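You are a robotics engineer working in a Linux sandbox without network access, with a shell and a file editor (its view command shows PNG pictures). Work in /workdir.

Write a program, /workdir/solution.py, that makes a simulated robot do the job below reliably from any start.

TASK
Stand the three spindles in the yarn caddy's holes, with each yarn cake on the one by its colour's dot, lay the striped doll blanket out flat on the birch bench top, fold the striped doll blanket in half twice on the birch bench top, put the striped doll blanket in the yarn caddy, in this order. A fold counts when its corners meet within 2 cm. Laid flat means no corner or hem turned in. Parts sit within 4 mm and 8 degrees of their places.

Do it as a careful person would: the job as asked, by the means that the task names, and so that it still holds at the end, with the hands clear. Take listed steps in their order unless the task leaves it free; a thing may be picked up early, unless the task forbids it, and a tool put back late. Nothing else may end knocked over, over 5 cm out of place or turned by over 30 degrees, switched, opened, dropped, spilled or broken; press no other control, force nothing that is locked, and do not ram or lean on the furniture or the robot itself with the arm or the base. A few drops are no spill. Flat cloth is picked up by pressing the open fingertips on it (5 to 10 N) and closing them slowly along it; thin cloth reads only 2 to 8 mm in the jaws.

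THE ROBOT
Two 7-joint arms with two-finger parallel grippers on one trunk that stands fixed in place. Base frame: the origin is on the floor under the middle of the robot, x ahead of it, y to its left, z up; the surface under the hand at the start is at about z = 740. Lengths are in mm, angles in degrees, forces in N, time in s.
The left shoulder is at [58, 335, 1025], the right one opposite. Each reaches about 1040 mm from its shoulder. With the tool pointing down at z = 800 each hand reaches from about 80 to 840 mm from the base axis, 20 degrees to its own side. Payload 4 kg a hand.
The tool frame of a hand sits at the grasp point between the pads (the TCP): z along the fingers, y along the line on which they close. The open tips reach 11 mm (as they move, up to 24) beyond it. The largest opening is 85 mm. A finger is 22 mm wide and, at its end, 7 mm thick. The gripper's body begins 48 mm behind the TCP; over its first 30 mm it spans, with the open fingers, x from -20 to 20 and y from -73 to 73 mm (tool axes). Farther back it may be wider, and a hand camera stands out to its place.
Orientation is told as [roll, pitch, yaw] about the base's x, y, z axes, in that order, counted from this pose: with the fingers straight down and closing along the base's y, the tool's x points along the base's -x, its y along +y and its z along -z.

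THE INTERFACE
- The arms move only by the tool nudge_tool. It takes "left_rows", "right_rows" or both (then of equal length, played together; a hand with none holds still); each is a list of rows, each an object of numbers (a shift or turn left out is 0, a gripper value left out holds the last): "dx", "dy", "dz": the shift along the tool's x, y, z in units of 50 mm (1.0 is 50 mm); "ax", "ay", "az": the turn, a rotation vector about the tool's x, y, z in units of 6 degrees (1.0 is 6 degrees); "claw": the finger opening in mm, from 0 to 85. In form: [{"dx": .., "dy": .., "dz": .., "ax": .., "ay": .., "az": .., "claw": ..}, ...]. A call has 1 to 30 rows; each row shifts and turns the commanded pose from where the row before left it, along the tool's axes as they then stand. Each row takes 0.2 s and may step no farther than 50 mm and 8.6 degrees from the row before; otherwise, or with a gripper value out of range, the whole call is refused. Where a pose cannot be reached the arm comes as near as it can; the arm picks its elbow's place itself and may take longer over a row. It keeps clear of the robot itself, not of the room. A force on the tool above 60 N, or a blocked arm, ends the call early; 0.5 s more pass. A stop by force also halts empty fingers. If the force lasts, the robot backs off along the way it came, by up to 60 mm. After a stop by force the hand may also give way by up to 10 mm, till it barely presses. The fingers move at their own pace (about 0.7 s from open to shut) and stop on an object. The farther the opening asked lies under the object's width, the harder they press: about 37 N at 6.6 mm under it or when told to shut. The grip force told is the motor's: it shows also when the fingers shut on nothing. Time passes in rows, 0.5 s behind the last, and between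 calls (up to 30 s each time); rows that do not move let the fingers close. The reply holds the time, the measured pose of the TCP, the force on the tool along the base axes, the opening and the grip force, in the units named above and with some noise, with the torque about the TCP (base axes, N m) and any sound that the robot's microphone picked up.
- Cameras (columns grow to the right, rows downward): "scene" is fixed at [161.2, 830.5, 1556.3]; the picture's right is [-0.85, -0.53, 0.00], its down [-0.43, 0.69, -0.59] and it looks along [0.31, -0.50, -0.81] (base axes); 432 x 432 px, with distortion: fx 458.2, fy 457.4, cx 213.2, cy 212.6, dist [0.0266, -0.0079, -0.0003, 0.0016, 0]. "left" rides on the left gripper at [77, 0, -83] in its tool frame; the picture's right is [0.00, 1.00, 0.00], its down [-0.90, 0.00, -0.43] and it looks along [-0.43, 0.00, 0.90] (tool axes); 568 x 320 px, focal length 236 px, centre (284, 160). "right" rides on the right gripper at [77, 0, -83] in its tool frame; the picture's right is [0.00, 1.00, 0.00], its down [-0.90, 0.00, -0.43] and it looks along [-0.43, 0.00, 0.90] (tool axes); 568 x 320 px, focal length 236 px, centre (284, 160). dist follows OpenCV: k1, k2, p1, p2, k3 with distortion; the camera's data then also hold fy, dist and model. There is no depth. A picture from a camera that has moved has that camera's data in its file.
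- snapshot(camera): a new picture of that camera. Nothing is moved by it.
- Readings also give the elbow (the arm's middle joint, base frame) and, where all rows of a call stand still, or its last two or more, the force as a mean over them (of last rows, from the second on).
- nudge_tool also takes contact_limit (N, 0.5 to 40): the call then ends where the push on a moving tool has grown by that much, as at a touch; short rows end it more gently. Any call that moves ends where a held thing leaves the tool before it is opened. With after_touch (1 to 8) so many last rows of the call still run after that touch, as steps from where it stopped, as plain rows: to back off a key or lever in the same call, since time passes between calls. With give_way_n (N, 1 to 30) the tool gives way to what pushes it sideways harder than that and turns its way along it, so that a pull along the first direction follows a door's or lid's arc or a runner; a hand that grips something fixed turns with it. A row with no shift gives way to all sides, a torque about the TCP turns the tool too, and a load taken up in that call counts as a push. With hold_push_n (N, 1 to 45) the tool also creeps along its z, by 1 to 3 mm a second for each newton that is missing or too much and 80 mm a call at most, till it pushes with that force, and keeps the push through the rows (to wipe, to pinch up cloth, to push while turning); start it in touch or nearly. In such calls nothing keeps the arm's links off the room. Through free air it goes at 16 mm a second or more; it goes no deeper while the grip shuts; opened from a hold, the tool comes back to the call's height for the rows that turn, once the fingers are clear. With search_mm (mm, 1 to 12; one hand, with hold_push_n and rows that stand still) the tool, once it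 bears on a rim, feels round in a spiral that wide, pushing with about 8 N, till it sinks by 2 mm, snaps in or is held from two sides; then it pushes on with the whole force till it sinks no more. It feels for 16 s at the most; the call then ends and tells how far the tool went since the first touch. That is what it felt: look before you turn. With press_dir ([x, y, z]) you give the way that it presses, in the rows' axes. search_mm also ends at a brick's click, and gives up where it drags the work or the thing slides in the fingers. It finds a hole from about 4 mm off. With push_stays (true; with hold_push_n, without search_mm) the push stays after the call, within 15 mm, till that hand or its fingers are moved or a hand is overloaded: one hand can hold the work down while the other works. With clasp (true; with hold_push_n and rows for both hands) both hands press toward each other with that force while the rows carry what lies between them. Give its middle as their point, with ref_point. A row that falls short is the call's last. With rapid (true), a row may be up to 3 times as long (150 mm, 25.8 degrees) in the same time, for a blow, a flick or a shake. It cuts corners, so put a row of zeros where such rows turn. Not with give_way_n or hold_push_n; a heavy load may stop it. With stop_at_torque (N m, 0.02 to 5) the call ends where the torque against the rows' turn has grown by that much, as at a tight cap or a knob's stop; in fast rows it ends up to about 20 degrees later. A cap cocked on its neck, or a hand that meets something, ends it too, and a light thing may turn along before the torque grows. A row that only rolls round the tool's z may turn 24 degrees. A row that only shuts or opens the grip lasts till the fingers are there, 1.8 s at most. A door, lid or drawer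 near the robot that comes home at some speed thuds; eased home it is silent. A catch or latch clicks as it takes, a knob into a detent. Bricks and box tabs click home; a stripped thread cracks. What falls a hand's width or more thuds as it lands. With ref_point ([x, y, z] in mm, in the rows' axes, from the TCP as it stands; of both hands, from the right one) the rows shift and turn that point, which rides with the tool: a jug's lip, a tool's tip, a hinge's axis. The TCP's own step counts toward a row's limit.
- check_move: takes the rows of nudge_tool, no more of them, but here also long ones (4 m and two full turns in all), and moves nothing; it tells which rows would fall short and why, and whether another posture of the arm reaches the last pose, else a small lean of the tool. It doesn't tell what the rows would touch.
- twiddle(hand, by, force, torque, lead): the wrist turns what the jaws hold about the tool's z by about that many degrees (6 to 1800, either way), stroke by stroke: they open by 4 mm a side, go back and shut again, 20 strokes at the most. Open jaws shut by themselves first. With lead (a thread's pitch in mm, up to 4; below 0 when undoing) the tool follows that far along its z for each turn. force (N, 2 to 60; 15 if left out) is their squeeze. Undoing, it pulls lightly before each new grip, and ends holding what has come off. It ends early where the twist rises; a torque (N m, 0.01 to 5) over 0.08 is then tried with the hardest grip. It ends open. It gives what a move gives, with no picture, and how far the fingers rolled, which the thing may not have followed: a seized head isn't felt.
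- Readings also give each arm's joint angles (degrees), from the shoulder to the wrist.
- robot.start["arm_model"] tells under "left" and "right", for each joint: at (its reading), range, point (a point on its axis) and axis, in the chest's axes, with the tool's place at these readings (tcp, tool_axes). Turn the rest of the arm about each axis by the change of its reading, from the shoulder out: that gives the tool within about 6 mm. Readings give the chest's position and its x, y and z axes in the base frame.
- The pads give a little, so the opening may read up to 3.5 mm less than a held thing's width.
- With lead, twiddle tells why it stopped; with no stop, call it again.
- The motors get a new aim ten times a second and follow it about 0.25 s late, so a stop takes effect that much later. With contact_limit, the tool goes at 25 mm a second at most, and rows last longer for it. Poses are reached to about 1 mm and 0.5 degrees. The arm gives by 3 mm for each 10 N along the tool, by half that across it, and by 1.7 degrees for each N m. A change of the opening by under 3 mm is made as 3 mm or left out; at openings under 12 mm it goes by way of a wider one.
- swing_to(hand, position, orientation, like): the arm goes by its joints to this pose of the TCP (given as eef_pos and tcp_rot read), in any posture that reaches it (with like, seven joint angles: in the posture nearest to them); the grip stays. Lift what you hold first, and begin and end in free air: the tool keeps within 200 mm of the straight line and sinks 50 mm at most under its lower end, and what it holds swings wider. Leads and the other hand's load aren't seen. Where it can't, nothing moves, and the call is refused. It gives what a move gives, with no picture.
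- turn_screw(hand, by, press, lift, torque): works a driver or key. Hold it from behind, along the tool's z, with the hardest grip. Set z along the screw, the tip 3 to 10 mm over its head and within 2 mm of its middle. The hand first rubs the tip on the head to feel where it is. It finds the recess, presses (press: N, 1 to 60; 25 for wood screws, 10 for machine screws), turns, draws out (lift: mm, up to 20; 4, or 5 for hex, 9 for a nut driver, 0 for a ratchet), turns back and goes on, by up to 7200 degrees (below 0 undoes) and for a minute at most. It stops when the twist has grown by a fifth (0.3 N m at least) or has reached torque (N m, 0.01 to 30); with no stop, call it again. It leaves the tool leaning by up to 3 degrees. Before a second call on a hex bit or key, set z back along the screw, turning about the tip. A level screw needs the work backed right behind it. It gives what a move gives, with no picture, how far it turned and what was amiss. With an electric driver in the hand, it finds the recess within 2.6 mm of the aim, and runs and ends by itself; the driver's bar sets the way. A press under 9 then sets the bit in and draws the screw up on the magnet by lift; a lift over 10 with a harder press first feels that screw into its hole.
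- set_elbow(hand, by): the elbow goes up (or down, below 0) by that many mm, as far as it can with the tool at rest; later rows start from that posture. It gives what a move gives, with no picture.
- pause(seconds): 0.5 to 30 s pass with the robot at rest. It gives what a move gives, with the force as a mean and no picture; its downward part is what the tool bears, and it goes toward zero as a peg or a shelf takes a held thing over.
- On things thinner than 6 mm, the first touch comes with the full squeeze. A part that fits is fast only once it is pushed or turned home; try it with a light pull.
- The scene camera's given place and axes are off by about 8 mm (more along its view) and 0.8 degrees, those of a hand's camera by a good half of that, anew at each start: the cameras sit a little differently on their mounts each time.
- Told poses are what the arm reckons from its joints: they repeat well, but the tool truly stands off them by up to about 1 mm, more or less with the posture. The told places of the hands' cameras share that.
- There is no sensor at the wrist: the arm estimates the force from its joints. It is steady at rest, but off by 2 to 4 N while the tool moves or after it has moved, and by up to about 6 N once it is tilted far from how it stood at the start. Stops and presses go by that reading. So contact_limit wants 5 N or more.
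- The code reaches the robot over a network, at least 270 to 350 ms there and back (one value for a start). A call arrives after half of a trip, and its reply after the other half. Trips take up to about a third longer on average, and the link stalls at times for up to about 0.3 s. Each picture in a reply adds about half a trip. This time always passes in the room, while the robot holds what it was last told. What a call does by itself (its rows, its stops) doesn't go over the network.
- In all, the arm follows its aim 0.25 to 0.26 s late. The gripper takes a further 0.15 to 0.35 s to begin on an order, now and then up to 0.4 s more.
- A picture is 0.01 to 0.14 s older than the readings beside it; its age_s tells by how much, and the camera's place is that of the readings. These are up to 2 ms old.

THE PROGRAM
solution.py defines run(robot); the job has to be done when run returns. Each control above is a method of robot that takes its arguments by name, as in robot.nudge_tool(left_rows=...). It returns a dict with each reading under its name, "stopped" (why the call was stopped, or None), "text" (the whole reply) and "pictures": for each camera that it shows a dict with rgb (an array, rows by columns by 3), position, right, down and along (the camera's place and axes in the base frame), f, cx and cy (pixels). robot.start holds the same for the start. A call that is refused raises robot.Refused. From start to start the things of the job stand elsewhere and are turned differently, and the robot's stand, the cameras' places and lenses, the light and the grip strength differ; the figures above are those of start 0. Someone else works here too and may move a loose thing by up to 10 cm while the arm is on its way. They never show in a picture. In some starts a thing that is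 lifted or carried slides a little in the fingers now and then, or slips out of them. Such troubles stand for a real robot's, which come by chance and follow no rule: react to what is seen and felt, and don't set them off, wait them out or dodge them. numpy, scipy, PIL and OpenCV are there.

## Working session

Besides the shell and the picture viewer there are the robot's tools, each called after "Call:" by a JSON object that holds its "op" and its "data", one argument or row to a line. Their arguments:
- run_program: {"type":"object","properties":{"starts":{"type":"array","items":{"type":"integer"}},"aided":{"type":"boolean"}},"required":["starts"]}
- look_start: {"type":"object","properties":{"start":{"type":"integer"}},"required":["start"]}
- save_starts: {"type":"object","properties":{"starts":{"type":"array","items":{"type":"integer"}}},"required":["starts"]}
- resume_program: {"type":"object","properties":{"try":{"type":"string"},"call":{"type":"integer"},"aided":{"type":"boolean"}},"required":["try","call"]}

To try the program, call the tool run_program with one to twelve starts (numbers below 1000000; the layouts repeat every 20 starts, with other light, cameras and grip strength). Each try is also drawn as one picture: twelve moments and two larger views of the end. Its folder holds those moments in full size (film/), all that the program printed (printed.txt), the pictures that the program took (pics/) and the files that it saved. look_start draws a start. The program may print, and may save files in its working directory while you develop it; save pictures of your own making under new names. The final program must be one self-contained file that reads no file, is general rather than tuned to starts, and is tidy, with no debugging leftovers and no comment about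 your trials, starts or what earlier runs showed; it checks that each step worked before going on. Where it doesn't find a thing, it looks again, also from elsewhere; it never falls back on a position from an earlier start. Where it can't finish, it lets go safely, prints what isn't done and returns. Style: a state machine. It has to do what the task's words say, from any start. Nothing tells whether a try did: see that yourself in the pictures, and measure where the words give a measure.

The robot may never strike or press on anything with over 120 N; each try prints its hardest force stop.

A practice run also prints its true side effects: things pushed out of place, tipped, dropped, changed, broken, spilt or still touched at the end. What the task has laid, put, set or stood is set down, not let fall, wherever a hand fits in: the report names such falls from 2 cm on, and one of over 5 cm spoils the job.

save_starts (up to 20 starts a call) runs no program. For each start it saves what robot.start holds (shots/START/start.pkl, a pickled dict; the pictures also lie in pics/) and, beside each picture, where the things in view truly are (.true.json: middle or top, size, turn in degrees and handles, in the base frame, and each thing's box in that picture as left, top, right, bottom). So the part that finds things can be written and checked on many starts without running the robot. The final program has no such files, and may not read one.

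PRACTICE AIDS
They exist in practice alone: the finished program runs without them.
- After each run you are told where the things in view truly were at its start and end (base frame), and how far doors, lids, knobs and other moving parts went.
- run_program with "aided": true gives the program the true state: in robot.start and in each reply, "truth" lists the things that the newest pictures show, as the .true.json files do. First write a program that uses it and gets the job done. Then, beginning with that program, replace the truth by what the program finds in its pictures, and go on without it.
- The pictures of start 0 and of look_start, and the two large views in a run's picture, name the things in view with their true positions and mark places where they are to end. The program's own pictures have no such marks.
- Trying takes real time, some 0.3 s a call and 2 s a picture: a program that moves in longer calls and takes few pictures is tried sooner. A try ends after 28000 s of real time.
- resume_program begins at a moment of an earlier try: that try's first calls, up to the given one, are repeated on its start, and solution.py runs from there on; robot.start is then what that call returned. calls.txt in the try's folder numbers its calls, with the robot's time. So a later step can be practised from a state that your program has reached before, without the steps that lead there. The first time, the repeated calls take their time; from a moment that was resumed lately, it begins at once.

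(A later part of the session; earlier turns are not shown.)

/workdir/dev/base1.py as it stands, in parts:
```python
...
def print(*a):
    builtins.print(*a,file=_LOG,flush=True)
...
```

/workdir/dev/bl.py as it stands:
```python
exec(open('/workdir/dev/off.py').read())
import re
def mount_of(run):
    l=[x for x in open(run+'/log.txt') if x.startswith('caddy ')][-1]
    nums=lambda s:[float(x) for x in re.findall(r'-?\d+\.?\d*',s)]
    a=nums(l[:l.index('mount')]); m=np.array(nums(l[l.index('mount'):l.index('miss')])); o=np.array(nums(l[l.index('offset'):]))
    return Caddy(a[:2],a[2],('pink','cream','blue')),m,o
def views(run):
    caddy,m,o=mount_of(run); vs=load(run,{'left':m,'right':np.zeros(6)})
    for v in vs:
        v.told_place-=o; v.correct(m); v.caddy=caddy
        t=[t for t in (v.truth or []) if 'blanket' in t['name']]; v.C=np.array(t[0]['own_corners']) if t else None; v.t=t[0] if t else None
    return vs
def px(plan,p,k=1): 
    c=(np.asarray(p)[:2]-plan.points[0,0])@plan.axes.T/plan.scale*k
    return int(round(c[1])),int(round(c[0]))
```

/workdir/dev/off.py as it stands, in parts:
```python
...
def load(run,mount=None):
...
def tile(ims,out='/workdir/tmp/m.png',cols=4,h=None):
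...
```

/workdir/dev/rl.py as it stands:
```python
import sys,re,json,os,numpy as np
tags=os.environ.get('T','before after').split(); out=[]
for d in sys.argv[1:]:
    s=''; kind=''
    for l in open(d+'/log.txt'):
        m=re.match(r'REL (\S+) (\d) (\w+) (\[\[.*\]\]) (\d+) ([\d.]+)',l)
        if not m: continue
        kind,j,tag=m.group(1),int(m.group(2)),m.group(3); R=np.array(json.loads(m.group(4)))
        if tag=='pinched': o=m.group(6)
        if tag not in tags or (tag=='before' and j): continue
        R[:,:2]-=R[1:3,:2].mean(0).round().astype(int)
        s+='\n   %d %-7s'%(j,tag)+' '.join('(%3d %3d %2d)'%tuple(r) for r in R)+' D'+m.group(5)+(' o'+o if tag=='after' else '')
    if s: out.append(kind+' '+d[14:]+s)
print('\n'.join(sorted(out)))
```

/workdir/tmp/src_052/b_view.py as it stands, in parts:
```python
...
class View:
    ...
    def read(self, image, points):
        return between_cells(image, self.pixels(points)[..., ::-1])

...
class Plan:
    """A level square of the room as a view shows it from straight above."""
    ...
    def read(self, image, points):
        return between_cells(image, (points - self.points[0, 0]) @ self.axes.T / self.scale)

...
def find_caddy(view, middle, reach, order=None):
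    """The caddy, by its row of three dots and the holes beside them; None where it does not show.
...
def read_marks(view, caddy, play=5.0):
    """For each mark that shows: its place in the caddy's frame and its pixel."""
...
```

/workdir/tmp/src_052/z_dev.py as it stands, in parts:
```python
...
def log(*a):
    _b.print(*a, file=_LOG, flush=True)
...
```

Call:
{"op": "run_program", "data": {
  "starts": [320,321,322,323,324,325,326,327,328,331,333,337],
  "aided": true
}}

```text
start 320: the program ran to its end; ended at 414 s after 157 calls; force stops 0; side effects: none; picture: runs/053_start320/film.png
truly, at the start (base frame, mm): caddy spindle middle [491.0, 493.0, 752.0], turned 91.0 degrees; yarn cake middle [397.0, 552.0, 766.0], turned -89.0 degrees; caddy spindle middle [490.0, 553.0, 752.0], turned 91.0 degrees; yarn cake middle [396.0, 632.0, 766.0], turned -89.0 degrees; caddy spindle middle [490.0, 613.0, 752.0], turned 91.0 degrees; yarn cake middle [398.0, 472.0, 766.0], turned -89.0 degrees; striped doll blanket middle [447.0, 170.0, 765.0], its own corners [[462.0, 151.0, 743.0], [462.0, 260.0, 743.0], [402.0, 236.0, 758.0], [377.0, 44.0, 743.0]], 26% lying open; birch bench top top [635.0, 455.0, 740.0], turned -90.0 degrees; yarn caddy top [446.0, 553.0, 746.0], turned 91.0 degrees; yarn caddy middle [402.0, 552.0, 756.0], turned 91.0 degrees; orange jumper middle [663.0, -137.0, 769.0], its own corners (two of the hem, then the upper outer ends) [[769.0, -144.0, 744.0], [565.0, -208.0, 743.0], [609.0, -148.0, 743.0], [660.0, -86.0, 743.0]], the middle of its top edge [694.0, -192.0, 741.0], 17% lying open
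truly, at the end (base frame, mm): caddy spindle middle [491.0, 493.0, 752.0], turned 91.0 degrees; yarn cake middle [397.0, 552.0, 766.0], turned -89.0 degrees; caddy spindle middle [490.0, 553.0, 752.0], turned 91.0 degrees; yarn cake middle [396.0, 632.0, 766.0], turned -89.0 degrees; caddy spindle middle [490.0, 613.0, 752.0], turned 91.0 degrees; yarn cake middle [398.0, 472.0, 766.0], turned -89.0 degrees; striped doll blanket middle [495.0, 147.0, 743.0], its own corners [[656.0, -1.0, 743.0], [672.0, 272.0, 743.0], [339.0, 298.0, 743.0], [318.0, 20.0, 743.0]], 100% lying open; birch bench top top [635.0, 455.0, 740.0], turned -90.0 degrees; yarn caddy top [446.0, 553.0, 746.0], turned 91.0 degrees; orange jumper middle [663.0, -137.0, 769.0], its own corners (two of the hem, then the upper outer ends) [[769.0, -144.0, 744.0], [565.0, -208.0, 743.0], [609.0, -148.0, 743.0], [660.0, -86.0, 743.0]], the middle of its top edge [694.0, -192.0, 741.0], 17% lying open; low basket middle [770.0, -360.0, 770.0], turned -90.0 degrees

start 321: the program ran to its end; ended at 490 s after 190 calls; force stops 0; side effects: none; picture: runs/053_start321/film.png
truly, at the start (base frame, mm): caddy spindle middle [575.0, 413.0, 752.0], turned 64.0 degrees; yarn cake middle [518.0, 508.0, 766.0], turned -116.0 degrees; caddy spindle middle [602.0, 467.0, 752.0], turned 64.0 degrees; yarn cake middle [554.0, 580.0, 766.0], turned -116.0 degrees; caddy spindle middle [629.0, 520.0, 752.0], turned 64.0 degrees; yarn cake middle [483.0, 437.0, 766.0], turned -116.0 degrees; striped doll blanket middle [397.0, 121.0, 765.0], its own corners [[412.0, 102.0, 743.0], [412.0, 210.0, 743.0], [352.0, 186.0, 758.0], [327.0, -6.0, 743.0]], 26% lying open; birch bench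 top top [585.0, 405.0, 740.0], turned -90.0 degrees; yarn caddy top [562.0, 487.0, 746.0], turned 64.0 degrees; yarn caddy middle [523.0, 506.0, 756.0], turned 64.0 degrees
truly, at the end (base frame, mm): caddy spindle middle [575.0, 413.0, 752.0], turned 64.0 degrees; yarn cake middle [518.0, 508.0, 766.0], turned -116.0 degrees; caddy spindle middle [602.0, 467.0, 752.0], turned 64.0 degrees; yarn cake middle [554.0, 580.0, 766.0], turned -116.0 degrees; caddy spindle middle [629.0, 520.0, 752.0], turned 64.0 degrees; yarn cake middle [483.0, 437.0, 766.0], turned -116.0 degrees; striped doll blanket middle [419.0, 71.0, 746.0], its own corners [[335.0, -66.0, 752.0], [345.0, 208.0, 756.0], [347.0, 216.0, 744.0], [333.0, -62.0, 743.0]], 52% lying open; birch bench top top [585.0, 405.0, 740.0], turned -90.0 degrees; yarn caddy top [562.0, 487.0, 746.0], turned 64.0 degrees; orange jumper middle [613.0, -187.0, 769.0], its own corners (two of the hem, then the upper outer ends) [[719.0, -194.0, 744.0], [515.0, -257.0, 743.0], [559.0, -198.0, 743.0], [610.0, -136.0, 743.0]], the middle of its top edge [644.0, -241.0, 741.0], 17% lying open; yarn caddy middle [523.0, 506.0, 756.0], turned 64.0 degrees

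start 322: the program ran to its end; ended at 34 s after 11 calls; force stops 0; side effects: none; picture: runs/053_start322/film.png
truly, at the start (base frame, mm): caddy spindle middle [598.0, 674.0, 752.0], turned 156.0 degrees; yarn cake middle [505.0, 613.0, 766.0], turned -24.0 degrees; caddy spindle middle [544.0, 699.0, 752.0], turned 156.0 degrees; yarn cake middle [432.0, 646.0, 766.0], turned -24.0 degrees; caddy spindle middle [489.0, 723.0, 752.0], turned 156.0 degrees; yarn cake middle [578.0, 580.0, 766.0], turned -24.0 degrees; striped doll blanket middle [447.0, 170.0, 765.0], its own corners [[462.0, 151.0, 743.0], [462.0, 260.0, 743.0], [402.0, 236.0, 758.0], [377.0, 44.0, 743.0]], 26% lying open; birch bench top top [635.0, 455.0, 740.0], turned -90.0 degrees; yarn caddy top [525.0, 658.0, 746.0], turned 156.0 degrees; yarn caddy middle [507.0, 618.0, 756.0], turned 156.0 degrees; orange jumper middle [663.0, -137.0, 769.0], its own corners (two of the hem, then the upper outer ends) [[769.0, -144.0, 744.0], [565.0, -208.0, 743.0], [609.0, -148.0, 743.0], [660.0, -86.0, 743.0]], the middle of its top edge [694.0, -192.0, 741.0], 17% lying open
truly, at the end (base frame, mm): caddy spindle middle [598.0, 674.0, 752.0], turned 156.0 degrees; yarn cake middle [505.0, 613.0, 766.0], turned -24.0 degrees; caddy spindle middle [544.0, 699.0, 752.0], turned 156.0 degrees; yarn cake middle [432.0, 646.0, 766.0], turned -24.0 degrees; caddy spindle middle [489.0, 723.0, 752.0], turned 156.0 degrees; yarn cake middle [578.0, 580.0, 766.0], turned -24.0 degrees; striped doll blanket middle [447.0, 170.0, 765.0], its own corners [[462.0, 151.0, 743.0], [462.0, 260.0, 743.0], [402.0, 236.0, 758.0], [377.0, 44.0, 743.0]], 26% lying open; birch bench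 top top [635.0, 455.0, 740.0], turned -90.0 degrees; yarn caddy top [525.0, 658.0, 746.0], turned 156.0 degrees; yarn caddy middle [507.0, 618.0, 756.0], turned 156.0 degrees
Traceback (most recent call last):
  File "solution.py", line 1796, in run
    try: _run(PX)
         ~~~~^^^^
  File "solution.py", line 1715, in run
    body.park('right'); work.find()
                        ~~~~~~~~~^^
  File "solution.py", line 859, in find
    raise Setback("the caddy's marks do not show well")
<run_path>.Setback: the caddy's marks do not show well

start 323: the program ran to its end; ended at 290 s after 129 calls; force stops 0; side effects: none; picture: runs/053_start323/film.png
truly, at the start (base frame, mm): caddy spindle middle [554.0, 401.0, 752.0], turned 108.0 degrees; yarn cake middle [446.0, 429.0, 766.0], turned -72.0 degrees; caddy spindle middle [535.0, 458.0, 752.0], turned 108.0 degrees; yarn cake middle [421.0, 505.0, 766.0], turned -72.0 degrees; caddy spindle middle [516.0, 515.0, 752.0], turned 108.0 degrees; yarn cake middle [471.0, 353.0, 766.0], turned -72.0 degrees; striped doll blanket middle [397.0, 21.0, 765.0], its own corners [[412.0, 2.0, 743.0], [412.0, 110.0, 743.0], [352.0, 86.0, 758.0], [327.0, -106.0, 743.0]], 26% lying open; birch bench top top [585.0, 305.0, 740.0], turned -90.0 degrees; yarn caddy top [493.0, 444.0, 746.0], turned 108.0 degrees; yarn caddy middle [451.0, 430.0, 756.0], turned 108.0 degrees
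truly, at the end (base frame, mm): caddy spindle middle [554.0, 401.0, 752.0], turned 108.0 degrees; yarn cake middle [446.0, 429.0, 766.0], turned -72.0 degrees; caddy spindle middle [535.0, 458.0, 752.0], turned 108.0 degrees; yarn cake middle [421.0, 505.0, 766.0], turned -72.0 degrees; caddy spindle middle [516.0, 515.0, 752.0], turned 108.0 degrees; yarn cake middle [471.0, 353.0, 766.0], turned -72.0 degrees; striped doll blanket middle [412.0, -84.0, 752.0], its own corners [[332.0, -153.0, 743.0], [334.0, -133.0, 759.0], [342.0, -151.0, 753.0], [335.0, -158.0, 749.0]], 26% lying open; birch bench top top [585.0, 305.0, 740.0], turned -90.0 degrees; yarn caddy top [493.0, 444.0, 746.0], turned 108.0 degrees; orange jumper middle [613.0, -287.0, 769.0], its own corners (two of the hem, then the upper outer ends) [[719.0, -294.0, 744.0], [515.0, -357.0, 743.0], [559.0, -298.0, 743.0], [610.0, -236.0, 743.0]], the middle of its top edge [644.0, -341.0, 741.0], 17% lying open

start 324: the program ran to its end; ended at 430 s after 165 calls; force stops 0; side effects: none; picture: runs/053_start324/film.png
truly, at the start (base frame, mm): caddy spindle middle [650.0, 542.0, 752.0], turned 125.0 degrees; yarn cake middle [539.0, 538.0, 766.0], turned -55.0 degrees; caddy spindle middle [616.0, 591.0, 752.0], turned 125.0 degrees; yarn cake middle [493.0, 604.0, 766.0], turned -55.0 degrees; caddy spindle middle [582.0, 641.0, 752.0], turned 125.0 degrees; yarn cake middle [584.0, 472.0, 766.0], turned -55.0 degrees; striped doll blanket middle [497.0, 121.0, 765.0], its own corners [[512.0, 102.0, 743.0], [512.0, 210.0, 743.0], [452.0, 186.0, 758.0], [427.0, -6.0, 743.0]], 26% lying open; birch bench top top [685.0, 405.0, 740.0], turned -90.0 degrees;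 yarn caddy top [579.0, 566.0, 746.0], turned 125.0 degrees; yarn caddy middle [543.0, 541.0, 756.0], turned 125.0 degrees
truly, at the end (base frame, mm): caddy spindle middle [650.0, 542.0, 752.0], turned 125.0 degrees; yarn cake middle [539.0, 538.0, 766.0], turned -55.0 degrees; caddy spindle middle [616.0, 591.0, 752.0], turned 125.0 degrees; yarn cake middle [493.0, 604.0, 766.0], turned -55.0 degrees; caddy spindle middle [582.0, 641.0, 752.0], turned 125.0 degrees; yarn cake middle [584.0, 472.0, 766.0], turned -55.0 degrees; striped doll blanket middle [483.0, 49.0, 743.0], its own corners [[321.0, -95.0, 743.0], [309.0, 183.0, 743.0], [649.0, 191.0, 743.0], [659.0, -83.0, 743.0]], 100% lying open; yarn caddy top [579.0, 566.0, 746.0], turned 125.0 degrees; orange jumper middle [713.0, -187.0, 769.0], its own corners (two of the hem, then the upper outer ends) [[819.0, -194.0, 744.0], [615.0, -257.0, 743.0], [659.0, -198.0, 743.0], [710.0, -136.0, 743.0]], the middle of its top edge [744.0, -241.0, 741.0], 17% lying open; yarn caddy middle [543.0, 541.0, 756.0], turned 125.0 degrees

start 325: the program ran to its end; ended at 325 s after 134 calls; force stops 0; side effects: none; picture: runs/053_start325/film.png
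truly, at the start (base frame, mm): caddy spindle middle [504.0, 314.0, 752.0], turned 67.0 degrees; yarn cake middle [441.0, 406.0, 766.0], turned -113.0 degrees; caddy spindle middle [527.0, 369.0, 752.0], turned 67.0 degrees; yarn cake middle [473.0, 480.0, 766.0], turned -113.0 degrees; caddy spindle middle [551.0, 425.0, 752.0], turned 67.0 degrees; yarn cake middle [410.0, 333.0, 766.0], turned -113.0 degrees; striped doll blanket middle [397.0, 21.0, 765.0], its own corners [[412.0, 2.0, 743.0], [412.0, 110.0, 743.0], [352.0, 86.0, 758.0], [327.0, -106.0, 743.0]], 26% lying open; birch bench top top [585.0, 305.0, 740.0], turned -90.0 degrees; yarn caddy top [486.0, 387.0, 746.0], turned 67.0 degrees; yarn caddy middle [446.0, 404.0, 756.0], turned 67.0 degrees; orange jumper middle [613.0, -287.0, 769.0], its own corners (two of the hem, then the upper outer ends) [[719.0, -294.0, 744.0], [515.0, -357.0, 743.0], [559.0, -298.0, 743.0], [610.0, -236.0, 743.0]], the middle of its top edge [644.0, -341.0, 741.0], 17% lying open
truly, at the end (base frame, mm): caddy spindle middle [504.0, 314.0, 752.0], turned 67.0 degrees; yarn cake middle [441.0, 406.0, 766.0], turned -113.0 degrees; caddy spindle middle [527.0, 369.0, 752.0], turned 67.0 degrees; yarn cake middle [473.0, 480.0, 766.0], turned -113.0 degrees; caddy spindle middle [551.0, 425.0, 752.0], turned 67.0 degrees; yarn cake middle [410.0, 333.0, 766.0], turned -113.0 degrees; striped doll blanket middle [407.0, -43.0, 752.0], its own corners [[326.0, -113.0, 751.0], [368.0, -97.0, 753.0], [339.0, -104.0, 782.0], [324.0, -105.0, 743.0]], 26% lying open; birch bench top top [585.0, 305.0, 740.0], turned -90.0 degrees; yarn caddy top [486.0, 387.0, 746.0], turned 67.0 degrees; orange jumper middle [613.0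, -287.0, 769.0], its own corners (two of the hem, then the upper outer ends) [[719.0, -294.0, 744.0], [515.0, -357.0, 743.0], [559.0, -298.0, 743.0], [610.0, -236.0, 743.0]], the middle of its top edge [644.0, -341.0, 741.0], 17% lying open

start 326: the program ran to its end; ended at 541 s after 225 calls; force stops 0; side effects: none; picture: runs/053_start326/film.png
truly, at the start (base frame, mm): caddy spindle middle [526.0, 688.0, 752.0], turned 163.0 degrees; yarn cake middle [442.0, 616.0, 766.0], turned -17.0 degrees; caddy spindle middle [469.0, 706.0, 752.0], turned 163.0 degrees; yarn cake middle [365.0, 640.0, 766.0], turned -17.0 degrees; caddy spindle middle [412.0, 723.0, 752.0], turned 163.0 degrees; yarn cake middle [518.0, 593.0, 766.0], turned -17.0 degrees; striped doll blanket middle [447.0, 170.0, 765.0], its own corners [[462.0, 151.0, 743.0], [462.0, 260.0, 743.0], [402.0, 236.0, 758.0], [377.0, 44.0, 743.0]], 26% lying open; birch bench top top [635.0, 455.0, 740.0], turned -90.0 degrees; yarn caddy top [456.0, 663.0, 746.0], turned 163.0 degrees; yarn caddy middle [443.0, 621.0, 756.0], turned 163.0 degrees; orange jumper middle [663.0, -137.0, 769.0], its own corners (two of the hem, then the upper outer ends) [[769.0, -144.0, 744.0], [565.0, -208.0, 743.0], [609.0, -148.0, 743.0], [660.0, -86.0, 743.0]], the middle of its top edge [694.0, -192.0, 741.0], 17% lying open
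truly, at the end (base frame, mm): caddy spindle middle [526.0, 688.0, 752.0], turned 163.0 degrees; yarn cake middle [442.0, 616.0, 766.0], turned -17.0 degrees; caddy spindle middle [469.0, 706.0, 752.0], turned 163.0 degrees; yarn cake middle [365.0, 640.0, 766.0], turned -17.0 degrees; caddy spindle middle [412.0, 723.0, 752.0], turned 163.0 degrees; yarn cake middle [518.0, 593.0, 766.0], turned -17.0 degrees; striped doll blanket middle [519.0, 129.0, 743.0], its own corners [[341.0, -2.0, 743.0], [364.0, 275.0, 745.0], [696.0, 259.0, 743.0], [677.0, -11.0, 743.0]], 100% lying open; birch bench top top [635.0, 455.0, 740.0], turned -90.0 degrees; yarn caddy top [456.0, 663.0, 746.0], turned 163.0 degrees; orange jumper middle [663.0, -137.0, 769.0], its own corners (two of the hem, then the upper outer ends) [[769.0, -144.0, 744.0], [565.0, -208.0, 743.0], [609.0, -148.0, 743.0], [660.0, -86.0, 743.0]], the middle of its top edge [694.0, -192.0, 741.0], 17% lying open; low basket middle [722.0, -336.0, 770.0], turned -91.0 degrees; yarn caddy middle [443.0, 621.0, 756.0], turned 163.0 degrees

start 327: the program ran to its end; ended at 264 s after 110 calls; force stops 0; side effects: none; picture: runs/053_start327/film.png
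truly, at the start (base frame, mm): caddy spindle middle [519.0, 712.0, 752.0], turned -158.0 degrees; yarn cake middle [499.0, 603.0, 766.0], turned 22.0 degrees; caddy spindle middle [463.0, 689.0, 752.0], turned -158.0 degrees; yarn cake middle [425.0, 572.0, 766.0], turned 22.0 degrees; caddy spindle middle [408.0, 666.0, 752.0], turned -158.0 degrees; yarn cake middle [573.0, 633.0, 766.0], turned 22.0 degrees; striped doll blanket middle [447.0, 171.0, 765.0], its own corners [[462.0, 152.0, 743.0], [462.0, 260.0, 743.0], [402.0, 236.0, 758.0], [377.0, 44.0, 743.0]], 26% lying open; birch bench top top [635.0, 455.0, 740.0], turned -90.0 degrees; yarn caddy top [480.0, 648.0, 746.0], turned -158.0 degrees; yarn caddy middle [497.0, 607.0, 756.0], turned -158.0 degrees; orange jumper middle [663.0, -137.0, 769.0], its own corners (two of the hem, then the upper outer ends) [[769.0, -144.0, 744.0], [565.0, -207.0, 743.0], [609.0, -148.0, 743.0], [660.0, -86.0, 743.0]], the middle of its top edge [694.0, -191.0, 741.0], 17% lying open
truly, at the end (base frame, mm): caddy spindle middle [519.0, 712.0, 752.0], turned -158.0 degrees; yarn cake middle [499.0, 603.0, 766.0], turned 22.0 degrees; caddy spindle middle [463.0, 689.0, 752.0], turned -158.0 degrees; yarn cake middle [425.0, 572.0, 766.0], turned 22.0 degrees; caddy spindle middle [408.0, 666.0, 752.0], turned -158.0 degrees; yarn cake middle [573.0, 633.0, 766.0], turned 22.0 degrees; striped doll blanket middle [400.0, 31.0, 754.0], its own corners [[360.0, -49.0, 742.0], [353.0, -53.0, 757.0], [360.0, -62.0, 750.0], [359.0, -55.0, 746.0]], 26% lying open; birch bench top top [635.0, 455.0, 740.0], turned -90.0 degrees; yarn caddy top [480.0, 648.0, 746.0], turned -158.0 degrees

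start 328: the program ran to its end; ended at 274 s after 112 calls; force stops 0; side effects: none; picture: runs/053_start328/film.png
truly, at the start (base frame, mm): caddy spindle middle [578.0, 372.0, 752.0], turned 93.0 degrees; yarn cake middle [482.0, 428.0, 766.0], turned -87.0 degrees; caddy spindle middle [575.0, 432.0, 752.0], turned 93.0 degrees; yarn cake middle [478.0, 508.0, 766.0], turned -87.0 degrees; caddy spindle middle [573.0, 492.0, 752.0], turned 93.0 degrees; yarn cake middle [486.0, 348.0, 766.0], turned -87.0 degrees; striped doll blanket middle [397.0, 20.0, 765.0], its own corners [[412.0, 1.0, 743.0], [412.0, 110.0, 743.0], [352.0, 86.0, 758.0], [327.0, -106.0, 743.0]], 26% lying open; birch bench top top [585.0, 305.0, 740.0], turned -90.0 degrees; yarn caddy top [531.0, 430.0, 746.0], turned 93.0 degrees; yarn caddy middle [487.0, 428.0, 756.0], turned 93.0 degrees
truly, at the end (base frame, mm): caddy spindle middle [578.0, 372.0, 752.0], turned 93.0 degrees; yarn cake middle [482.0, 428.0, 766.0], turned -87.0 degrees; caddy spindle middle [575.0, 432.0, 752.0], turned 93.0 degrees; yarn cake middle [478.0, 508.0, 766.0], turned -87.0 degrees; caddy spindle middle [573.0, 492.0, 752.0], turned 93.0 degrees; yarn cake middle [486.0, 348.0, 766.0], turned -87.0 degrees; striped doll blanket middle [397.0, -34.0, 754.0], its own corners [[341.0, -97.0, 742.0], [323.0, -104.0, 745.0], [338.0, -116.0, 748.0], [341.0, -117.0, 744.0]], 26% lying open; birch bench top top [585.0, 305.0, 740.0], turned -90.0 degrees; yarn caddy top [531.0, 430.0, 746.0], turned 93.0 degrees; orange jumper middle [613.0, -287.0, 769.0], its own corners (two of the hem, then the upper outer ends) [[719.0, -294.0, 744.0], [515.0, -358.0, 743.0], [559.0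, -298.0, 743.0], [610.0, -236.0, 743.0]], the middle of its top edge [644.0, -342.0, 741.0], 17% lying open

start 331: the program ran to its end; ended at 437 s after 182 calls; force stops 0; side effects: none; picture: runs/053_start331/film.png
truly, at the start (base frame, mm): caddy spindle middle [301.0, 485.0, 752.0], turned -90.0 degrees; yarn cake middle [395.0, 425.0, 766.0], turned 90.0 degrees; caddy spindle middle [301.0, 425.0, 752.0], turned -90.0 degrees; yarn cake middle [395.0, 345.0, 766.0], turned 90.0 degrees; caddy spindle middle [301.0, 365.0, 752.0], turned -90.0 degrees; yarn cake middle [395.0, 505.0, 766.0], turned 90.0 degrees; striped doll blanket middle [397.0, 20.0, 765.0], its own corners [[412.0, 1.0, 743.0], [412.0, 110.0, 743.0], [352.0, 86.0, 758.0], [327.0, -106.0, 743.0]], 26% lying open; birch bench top top [585.0, 305.0, 740.0], turned -90.0 degrees; yarn caddy top [346.0, 425.0, 746.0], turned -90.0 degrees; yarn caddy middle [390.0, 425.0, 756.0], turned -90.0 degrees
truly, at the end (base frame, mm): caddy spindle middle [301.0, 485.0, 752.0], turned -90.0 degrees; yarn cake middle [395.0, 425.0, 766.0], turned 90.0 degrees; caddy spindle middle [301.0, 425.0, 752.0], turned -90.0 degrees; yarn cake middle [395.0, 345.0, 766.0], turned 90.0 degrees; caddy spindle middle [301.0, 365.0, 752.0], turned -90.0 degrees; yarn cake middle [395.0, 505.0, 766.0], turned 90.0 degrees; striped doll blanket middle [427.0, 45.0, 746.0], its own corners [[351.0, -99.0, 743.0], [332.0, 179.0, 745.0], [337.0, 171.0, 752.0], [368.0, -102.0, 749.0]], 53% lying open; birch bench top top [585.0, 305.0, 740.0], turned -90.0 degrees; yarn caddy top [346.0, 425.0, 746.0], turned -90.0 degrees; orange jumper middle [613.0, -287.0, 769.0], its own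 corners (two of the hem, then the upper outer ends) [[719.0, -294.0, 744.0], [515.0, -358.0, 743.0], [559.0, -298.0, 743.0], [610.0, -236.0, 743.0]], the middle of its top edge [644.0, -342.0, 741.0], 17% lying open

start 333: the program ran to its end; ended at 261 s after 111 calls; force stops 0; side effects: none; picture: runs/053_start333/film.png
truly, at the start (base frame, mm): caddy spindle middle [399.0, 453.0, 752.0], turned -19.0 degrees; yarn cake middle [485.0, 522.0, 766.0], turned 161.0 degrees; caddy spindle middle [455.0, 433.0, 752.0], turned -19.0 degrees; yarn cake middle [561.0, 496.0, 766.0], turned 161.0 degrees; caddy spindle middle [512.0, 414.0, 752.0], turned -19.0 degrees; yarn cake middle [410.0, 548.0, 766.0], turned 161.0 degrees; striped doll blanket middle [447.0, 171.0, 765.0], its own corners [[462.0, 152.0, 743.0], [462.0, 260.0, 743.0], [402.0, 236.0, 758.0], [377.0, 44.0, 743.0]], 26% lying open; birch bench top top [635.0, 455.0, 740.0], turned -90.0 degrees; yarn caddy top [470.0, 476.0, 746.0], turned -19.0 degrees; yarn caddy middle [484.0, 517.0, 756.0], turned -19.0 degrees; orange jumper middle [663.0, -137.0, 769.0], its own corners (two of the hem, then the upper outer ends) [[769.0, -144.0, 744.0], [565.0, -207.0, 743.0], [609.0, -148.0, 743.0], [660.0, -86.0, 743.0]], the middle of its top edge [694.0, -191.0, 741.0], 17% lying open
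truly, at the end (base frame, mm): caddy spindle middle [399.0, 453.0, 752.0], turned -19.0 degrees; yarn cake middle [485.0, 522.0, 766.0], turned 161.0 degrees; caddy spindle middle [455.0, 433.0, 752.0], turned -19.0 degrees; yarn cake middle [561.0, 496.0, 766.0], turned 161.0 degrees; caddy spindle middle [512.0, 414.0, 752.0], turned -19.0 degrees; yarn cake middle [410.0, 548.0, 766.0], turned 161.0 degrees; striped doll blanket middle [368.0, 45.0, 754.0], its own corners [[307.0, -14.0, 743.0], [303.0, -18.0, 760.0], [301.0, -29.0, 748.0], [294.0, -22.0, 750.0]], 27% lying open; birch bench top top [635.0, 455.0, 740.0], turned -90.0 degrees; yarn caddy top [470.0, 476.0, 746.0], turned -19.0 degrees

start 337: the program ran to its end; ended at 314 s after 122 calls; force stops 0; side effects: none; picture: runs/053_start337/film.png
truly, at the start (base frame, mm): caddy spindle middle [385.0, 475.0, 752.0], turned -21.0 degrees; yarn cake middle [474.0, 542.0, 766.0], turned 159.0 degrees; caddy spindle middle [441.0, 454.0, 752.0], turned -21.0 degrees; yarn cake middle [548.0, 514.0, 766.0], turned 159.0 degrees; caddy spindle middle [497.0, 433.0, 752.0], turned -21.0 degrees; yarn cake middle [399.0, 570.0, 766.0], turned 159.0 degrees; striped doll blanket middle [397.0, 171.0, 765.0], its own corners [[412.0, 152.0, 743.0], [412.0, 260.0, 743.0], [352.0, 236.0, 758.0], [327.0, 44.0, 743.0]], 26% lying open; birch bench top top [585.0, 455.0, 740.0], turned -90.0 degrees; yarn caddy top [456.0, 496.0, 746.0], turned -21.0 degrees; yarn caddy middle [472.0, 537.0, 756.0], turned -21.0 degrees; orange jumper middle [613.0, -137.0, 769.0], its own corners (two of the hem, then the upper outer ends) [[719.0, -144.0, 744.0], [515.0, -207.0, 743.0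], [559.0, -148.0, 743.0], [610.0, -86.0, 743.0]], the middle of its top edge [644.0, -191.0, 741.0], 17% lying open
truly, at the end (base frame, mm): caddy spindle middle [385.0, 475.0, 752.0], turned -21.0 degrees; yarn cake middle [474.0, 542.0, 766.0], turned 159.0 degrees; caddy spindle middle [441.0, 454.0, 752.0], turned -21.0 degrees; yarn cake middle [548.0, 514.0, 766.0], turned 159.0 degrees; caddy spindle middle [497.0, 433.0, 752.0], turned -21.0 degrees; yarn cake middle [399.0, 570.0, 766.0], turned 159.0 degrees; striped doll blanket middle [378.0, 56.0, 755.0], its own corners [[332.0, -8.0, 743.0], [317.0, -18.0, 753.0], [321.0, -30.0, 747.0], [319.0, -26.0, 742.0]], 25% lying open; birch bench top top [585.0, 455.0, 740.0], turned -90.0 degrees; yarn caddy top [456.0, 496.0, 746.0], turned -21.0 degrees; low basket middle [618.0, -345.0, 770.0], turned -87.0 degrees
```

```bash
cd /workdir; for r in runs/053_*; do echo "$r $(grep -E '^STATE|^SETBACK' $r/log.txt | sed 's/STATE //; s/survey/./' | tr '\n' ' ' | cut -c1-230)"; done; grep -hE 'shape [23]|^CLOTH  \[|^STATE (fold|spread)' runs/053_start320/log.txt | cut -c1-190 | head -24
```

```text
runs/053_start320 . spread . spread . fold_once . spread . fold_once . spread . fold_once . spread . spread 
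runs/053_start321 . spread . spread . fold_once . spread . fold_once . spread . spread . spread . fold_once 
runs/053_start322 
runs/053_start323 . spread . fold_once . fold_twice . SETBACK a move ended early: out of reach SETBACK a move ended early: out of reach 
runs/053_start324 . spread . fold_once . spread . fold_once . spread . fold_once . spread . fold_once . spread 
runs/053_start325 . spread . fold_once . spread . spread . fold_once . fold_twice . 
runs/053_start326 . spread . fold_once . spread SETBACK the fingers have missed the cloth let_go . spread . spread SETBACK the fingers have missed the cloth let_go . spread . spread . spread 
runs/053_start327 . spread . fold_once . fold_twice . 
runs/053_start328 . spread . fold_once . fold_twice . 
runs/053_start331 . spread . fold_once . spread . fold_once . spread . spread SETBACK the fingers have missed the cloth let_go . spread . fold_once . 
runs/053_start333 . spread . fold_once . fold_twice . 
runs/053_start337 . spread . spread . fold_once . fold_twice . 
CLOTH  [[462, 151, 743], [462, 260, 743], [402, 236, 758], [377, 44, 743]] open 0.26 top 812.0 spread 232.1/232.1
STATE spread
CLOTH  [[360, -27, 743], [340, 249, 745], [678, 253, 743], [683, -23, 743]] open 0.99 top 750.0 spread 437.8/437.8
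STATE spread
CLOTH  [[683, -7, 743], [679, 270, 743], [340, 261, 743], [348, -17, 743]] open 1.0 top 746.0 spread 438.1/438.1
STATE fold_once
CLOTH  [[357, -19, 755], [342, 256, 755], [343, 263, 743], [349, -17, 743]] open 0.52 top 755.0 spread 282.6/282.3
   shape 2 across [166.8 171.9 172.2] along [280.6 280.  280.2] cut [5.4 4.5 2.9 2.6] filled 0.82 back 0
STATE spread
CLOTH  [[677, -10, 743], [679, 267, 743], [339, 270, 745], [338, -9, 743]] open 1.0 top 746.0 spread 438.9/438.9
STATE fold_once
CLOTH  [[348, -12, 758], [339, 260, 755], [344, 271, 743], [341, -8, 743]] open 0.51 top 758.0 spread 283.4/283.0
   shape 2 across [165.1 173.8 171.3] along [282.9 281.  280.3] cut [4.8 7.3 2.4 3.2] filled 0.82 back 0
STATE spread
CLOTH  [[681, -13, 743], [678, 262, 743], [339, 265, 744], [343, -13, 743]] open 1.0 top 746.0 spread 440.7/440.7
STATE fold_once
CLOTH  [[350, -18, 752], [341, 255, 755], [344, 266, 743], [346, -13, 743]] open 0.53 top 755.0 spread 284.2/284.1
   shape 2 across [165.7 172.1 171.6] along [283.7 280.1 281.3] cut [3.5 6.7 3.4 2.2] filled 0.82 back 0
STATE spread
CLOTH  [[660, -8, 743], [656, 263, 743], [347, 264, 743], [352, -13, 743]] open 0.97 top 761.0 spread 414.7/414.7
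STATE spread
```

```bash
cd /workdir; python3 dev/rl.py runs/053_*
```

```text
DIAG 327
   0 before (  7  -5  3) (  1  -2  8) (  0   1 13) (  7   0 19) D8
   0 after  (  8   4  3) (  2  -1  7) ( -1   1 11) (  6  -1 18) D9 o9.7
   1 after  (  6   1  3) (  3  -2  7) ( -3   1  9) (  5  -2 19) D9 o11.9
   2 after  (  9   2  3) (  4  -1  6) ( -3   0 10) (  7  -4 17) D12 o11.9
   3 after  (  9   3  2) (  4   0  6) ( -3  -1 10) (  8  -5 17) D13 o11.9
DIAG 333
   0 before ( 10  -2  3) (  5  -1  8) ( -4   2 11) (  7   6 19) D14
   0 after  ( 11  -1  3) (  3  -4  8) ( -2   4  9) (  7   3 20) D14 o8.7
   1 after  ( 14   5  3) (  2  -4  9) ( -3   4  8) (  9   7 20) D17 o9.9
   2 after  ( 12   6  3) (  3  -4 11) ( -4   3  8) (  7   5 21) D16 o10.3
   3 after  ( 11  10  3) (  4  -3 10) ( -4   4  8) (  7   6 20) D16 o10.3
REV 325
   0 before (  0 -23  3) ( -8 -22 11) (  7  21 13) (  1  -8 42) D45
REV 328
   0 before (  9  -9  3) (  0  -2  8) (  1   2 13) (  9  -1 18) D14
   0 after  ( 11   4  3) ( -1   1  4) (  0  -1 10) (  7  -7 18) D12 o12.6
   1 after  ( 13   5  3) ( -1   0  3) (  0  -1  8) (  9 -11 12) D16 o11.8
   2 after  ( 16   6  3) (  0   0  3) (  0   0  8) ( 12 -11 10) D17 o11.1
   3 after  ( 19   4  2) ( -1   1  4) (  1  -1  8) ( 15 -14  5) D22 o10.4
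REV 337
   0 before (  7  -2  3) (  1  -2  8) ( -2   1 13) ( 11   1 18) D13
   0 after  ( 19  10  3) (  2  -1  3) ( -1   1  8) ( 14  -4 19) D22 o13.6
   1 after  ( 21   7  3) (  2  -2  3) ( -3   1  7) ( 13  -1 15) D25 o11.5
   2 after  ( 21  16  3) (  3  -1  3) ( -2   1  6) ( 12   1 13) D27 o13.3
   3 after  ( 17  16  3) (  2   0  2) ( -3   1  7) ( 10   0 13) D25 o14.3
SIDE 323
   0 before (  4  -7  3) (  0  -4  9) ( -1   3 14) ( 13  -3 19) D15
   0 after  (  4  -5  3) ( -2  -2  8) (  3   2 13) ( 22  -7 18) D24 o14.3
   1 after  (  0  -3  3) ( -4  -2  9) (  3   2 13) ( 22  -4 19) D26 o11.9
   2 after  (  1  -4  3) ( -3  -3  9) (  4   4 13) ( 23  -3 19) D26 o11.6
   3 after  (  1  -7  3) ( -4  -4  9) (  3   3 13) ( 21  -4 19) D25 o11.9
```

```bash
cd /workdir; python3 - <<'P'
import glob,re,json,numpy as np
for d in sorted(glob.glob('runs/052_*')+glob.glob('runs/053_*')):
    L=open(d+'/log.txt').read().split('\n'); last=None; state=''
    for i,l in enumerate(L):
        if l.startswith('STATE') and 'survey' not in l: state=l.split()[1]
        if l.startswith('CLOTH  [['): last=np.array(json.loads(l[l.index('[['):l.index(']]')+2]),float)
        if l.strip().startswith('shape 2') and state=='fold_once':
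            o=np.argsort(last[:,1]); r=[p[np.argsort(last[p,2])] for p in (o[:2],o[2:])]
            print(d[14:],'R',(last[r[0][1]]-last[r[0][0]]).astype(int),'L',(last[r[1][1]]-last[r[1][0]]).astype(int),re.sub(r' +',' ',l[10:l.index('filled')]),'OK' if L[i+1].startswith('SHAPE 2') else '--')
P
python3 - <<'P'
exec(open('/workdir/dev/bl.py').read())
ims=[]
for s in (327,333):
    vs=views('/workdir/runs/053_start%d'%s)
    vs=[v for v in vs if v.C is not None and np.ptp(v.C[:,1])<40 and v.tool[2]>1000]
    for v in vs[-5:]:
        plan=Plan(v,np.array(v.t['centre'] if 'centre' in v.t else v.C.mean(0)),752,130,0.9)
        ims.append(plan.rgb)
tile(ims,cols=5)
P
```

```text
300 R [ 0  3 12] L [-2 -5 16]  across [164.9 164.6 168.5] along [271.1 278.5 277. ] cut [3.6 0.9 2.8 0.3]  OK
302 R [ 2 -6 12] L [ 1 -9 11]  across [164.4 167.7 166.7] along [283.3 279.3 280.5] cut [2.3 2.7 2.7 1.3]  OK
305 R [ 4 -8  9] L [ -9 -10  10]  across [166. 169.4 170.4] along [281. 278. 279.7] cut [3.4 6.7 3.5 1.4]  OK
308 R [ 3 -6 12] L [-2 -5  8]  across [166.3 168.6 169. ] along [281.1 280.5 279.9] cut [2.8 2.3 4. 0.9]  OK
309 R [ 8 -3 13] L [ 2 -6  9]  across [165.6 167.7 168.4] along [279. 279.5 278.1] cut [6.3 2.4 2.3 2.9]  OK
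310 R [ 0 -4 12] L [-2 -7  5]  across [165.9 167.1 166.6] along [281.2 279.9 279.1] cut [1.5 2.5 2.3 2.6]  OK
312 R [ 5 -6  9] L [-1 -5  6]  across [167.3 167.3 168.3] along [282.4 279.6 279.5] cut [5.3 1. 2.5 0.8]  OK
314 R [ 3 -4 10] L [ 3 -6  9]  across [165.1 166.4 164.3] along [279.2 277.7 276.7] cut [4.2 3. 2.3 1.4]  OK
315 R [ 2 -5 10] L [-5 -8 12]  across [165.2 168.4 168.4] along [278.8 278.9 276.5] cut [2.8 3.8 2.4 1.9]  OK
316 R [ 4 -6 13] L [ 1 -9  7]  across [164.2 167.1 165.4] along [282.9 279.1 280.5] cut [4.9 2.4 2.5 1.9]  OK
318 R [ 0 -2  9] L [ 2 -2  9]  across [164.8 165.1 164.4] along [276.9 278. 274.1] cut [2.6 1.6 2.4 1.8]  OK
319 R [-9  0 12] L [-6 -3  9]  across [168.5 169.5 168.4] along [277.1 282.6 279.9] cut [3.1 2.9 3.2 1.7]  OK
320 R [ 8 -2 12] L [-1 -7 12]  across [166.8 171.9 172.2] along [280.6 280. 280.2] cut [5.4 4.5 2.9 2.6]  --
320 R [ 7 -4 15] L [ -5 -11  12]  across [165.1 173.8 171.3] along [282.9 281. 280.3] cut [4.8 7.3 2.4 3.2]  --
320 R [ 4 -5  9] L [ -3 -11  12]  across [165.7 172.1 171.6] along [283.7 280.1 281.3] cut [3.5 6.7 3.4 2.2]  --
321 R [  3 -11  10] L [ -7 -13   9]  across [168.4 172.4 171.7] along [287.8 280.9 284.9] cut [3.4 8.6 1.9 1.4]  --
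321 R [-6 -9  1] L [-17 -14   9]  across [170.6 172.8 173.5] along [286.5 282.4 284.6] cut [ 3.1 11.5 3.1 2.5]  --
323 R [ 4 -4 11] L [ 4 -5 12]  across [164.6 168.6 167.5] along [279.2 279.5 277.8] cut [3.7 1.9 3. 2.3]  OK
324 R [ 6 -7 14] L [ 2 -8  7]  across [166.8 167.1 167.9] along [285.1 276.4 283.2] cut [5.7 2.8 2.1 1.7]  --
324 R [ 8 -4 13] L [-3 -6 11]  across [168.3 170. 174.5] along [282.4 279.9 281.3] cut [6.8 4.4 2.8 2.4]  --
324 R [ 5 -7 12] L [-6 -8 10]  across [166.7 171.2 170.9] along [285.3 279.5 283.3] cut [4.4 6. 2.2 2.1]  --
324 R [ 8 -6 12] L [ -2 -10  11]  across [166.7 169.6 170.5] along [285.4 278. 283.3] cut [5.4 4.5 2.5 2.3]  --
325 R [ 8 -6 10] L [  2 -11  12]  across [164.9 168. 171.6] along [284.3 279.3 282.4] cut [6.4 1.6 1.6 1.4]  --
325 R [ 1 -8  8] L [ -8 -10   9]  across [165. 170.8 168.4] along [284.2 279.5 282.3] cut [3.2 6.6 2.7 1.7]  OK
326 R [  3 -10  10] L [  1 -10  10]  across [163.5 168.5 167.3] along [285.8 277.1 283.1] cut [3.8 3. 1.7 1.5]  --
327 R [ 5 -5 10] L [  1 -11  13]  across [165.9 165.1 170.2] along [282.4 278.2 282.4] cut [5.9 2.7 2.9 1.4]  OK
328 R [ 9 -9 10] L [  2 -10  10]  across [165.7 166. 168.8] along [283.7 273.3 281.4] cut [7.4 3. 1.5 1.7]  OK
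331 R [ 10 -10  11] L [  0 -11   9]  across [165.4 167.3 170.3] along [285.3 278.3 283.2] cut [8.1 3.2 1.2 1.3]  --
331 R [18 -5  6] L [ 7 -8  9]  across [129.3 166.9 175.7] along [279.3 280.4 277.6] cut [6.8 1.9 2.6 2. ]  --
331 R [17 -3  6] L [ 5 -8  7]  across [125.5 165.4 173.4] along [281.8 281. 279.6] cut [10.2 2.1 2. 1.9]  --
333 R [ 1 -6 11] L [-5 -7  9]  across [164.7 169.8 169.2] along [280.2 278.4 280.4] cut [3.8 4.7 2.8 0.7]  OK
337 R [ 2 -5 11] L [-1 -7  5]  across [168.1 171.1 169.9] along [283. 280. 280.] cut [2.8 2.9 3. 2.2]  OK
```

View /workdir/tmp/m.png

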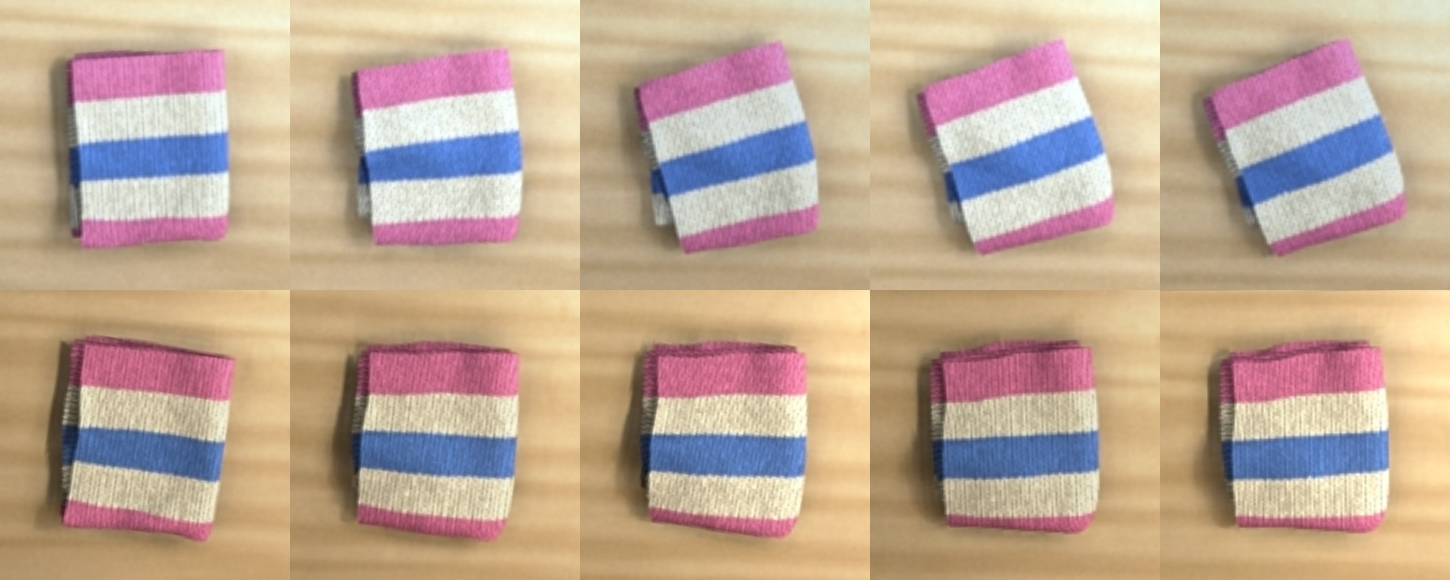

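```bash
cd /workdir; cat runs/053_start322/log.txt | cut -c1-170 | head -14; python3 - <<'P'
exec(open('/workdir/dev/off.py').read())
vs=load('/workdir/runs/053_start322')
c=find_caddy(vs[0],(450,500),380); print(c and (c.origin,c.angle,c.colours))
for v in vs[1:]:
    s=find_caddy(v,c.origin,160); m=read_marks(v,s) if s else []
    print(s and (s.origin,round(s.angle),s.colours),[o for o,_ in m])
    if s and len(m)>=5: c=s
tile([v.rgb for v in vs],cols=3)
P
```

```text
KIND REV
   #1 nudge r [ 329.6 -331.  1080.2   -0.3   -0.     0.1] F [ 1.5 -0.4 -1. ] o 85.1 0 q [ 32  -7  28 106   3  80  -5] t6/8  
   #2 nudge l [ 369.   487.9 1090.     8.6   24.8   -0.1] F [ 0.4 -0.9 -0.1] o 85.1 0 q [  3 -14  31 114  -1  55  20] t12/16  
   #3 snap left
   #4 nudge l [522.2 510.6 860.8 161.3  25.   -0.1] F [ 0.7  0.  -0.2] o 85.1 0 q [   9   57   49   69  -21   85 -126] t19/28  
   #5 snap left
   #6 nudge l [479.6 466.7 911.  100.8  24.8  -0.3] F [ 2.   0.  -0.3] o 85.1 0 q [ 28  34  44 102   2  52 -92] t22/33  
   #7 snap left
   #8 nudge l [430.3 569.6 861.4 -49.4  25.1   0.1] F [-0.6 -0.4 -0.7] o 85.1 0 q [-81  44 -49 103   9  45  84] t30/43  
   #9 snap left
   #10 nudge l [ 488.1  586.3  911.  -109.2   24.9    0. ] F [-0.4 -0.4 -0.9] o 85.1 0 q [-61  59 -55  62  25  93 124] t33/48  
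   #11 snap left
Traceback (most recent call last):
  File "solution.py", line 1796, in run
(array([460.8, 513. ]), 154.89543133476565, ('pink', 'cream', 'blue'))
(array([459.9, 511.7]), 154, ('pink', 'blue', 'cream')) [(-80.0, 0.0), (-80.0, -37.5), (0.0, 0.0), (0.0, -37.5), (80.0, 0.0), (80.0, -37.5)]
(array([459.4, 511.2]), 155, ('pink', 'cream', 'blue')) [(-80.0, 0.0), (-80.0, -37.5), (0.0, 0.0), (0.0, -37.5), (80.0, 0.0), (80.0, -37.5)]
(array([460. , 510.9]), 155, ('pink', 'blue', 'cream')) [(-80.0, 0.0), (-80.0, -37.5), (0.0, 0.0), (0.0, -37.5), (80.0, 0.0), (80.0, -37.5)]
(array([460.8, 510.9]), 155, ('pink', 'cream', 'blue')) [(-80.0, 0.0), (-80.0, -37.5), (0.0, 0.0), (0.0, -37.5), (80.0, 0.0), (80.0, -37.5)]
```

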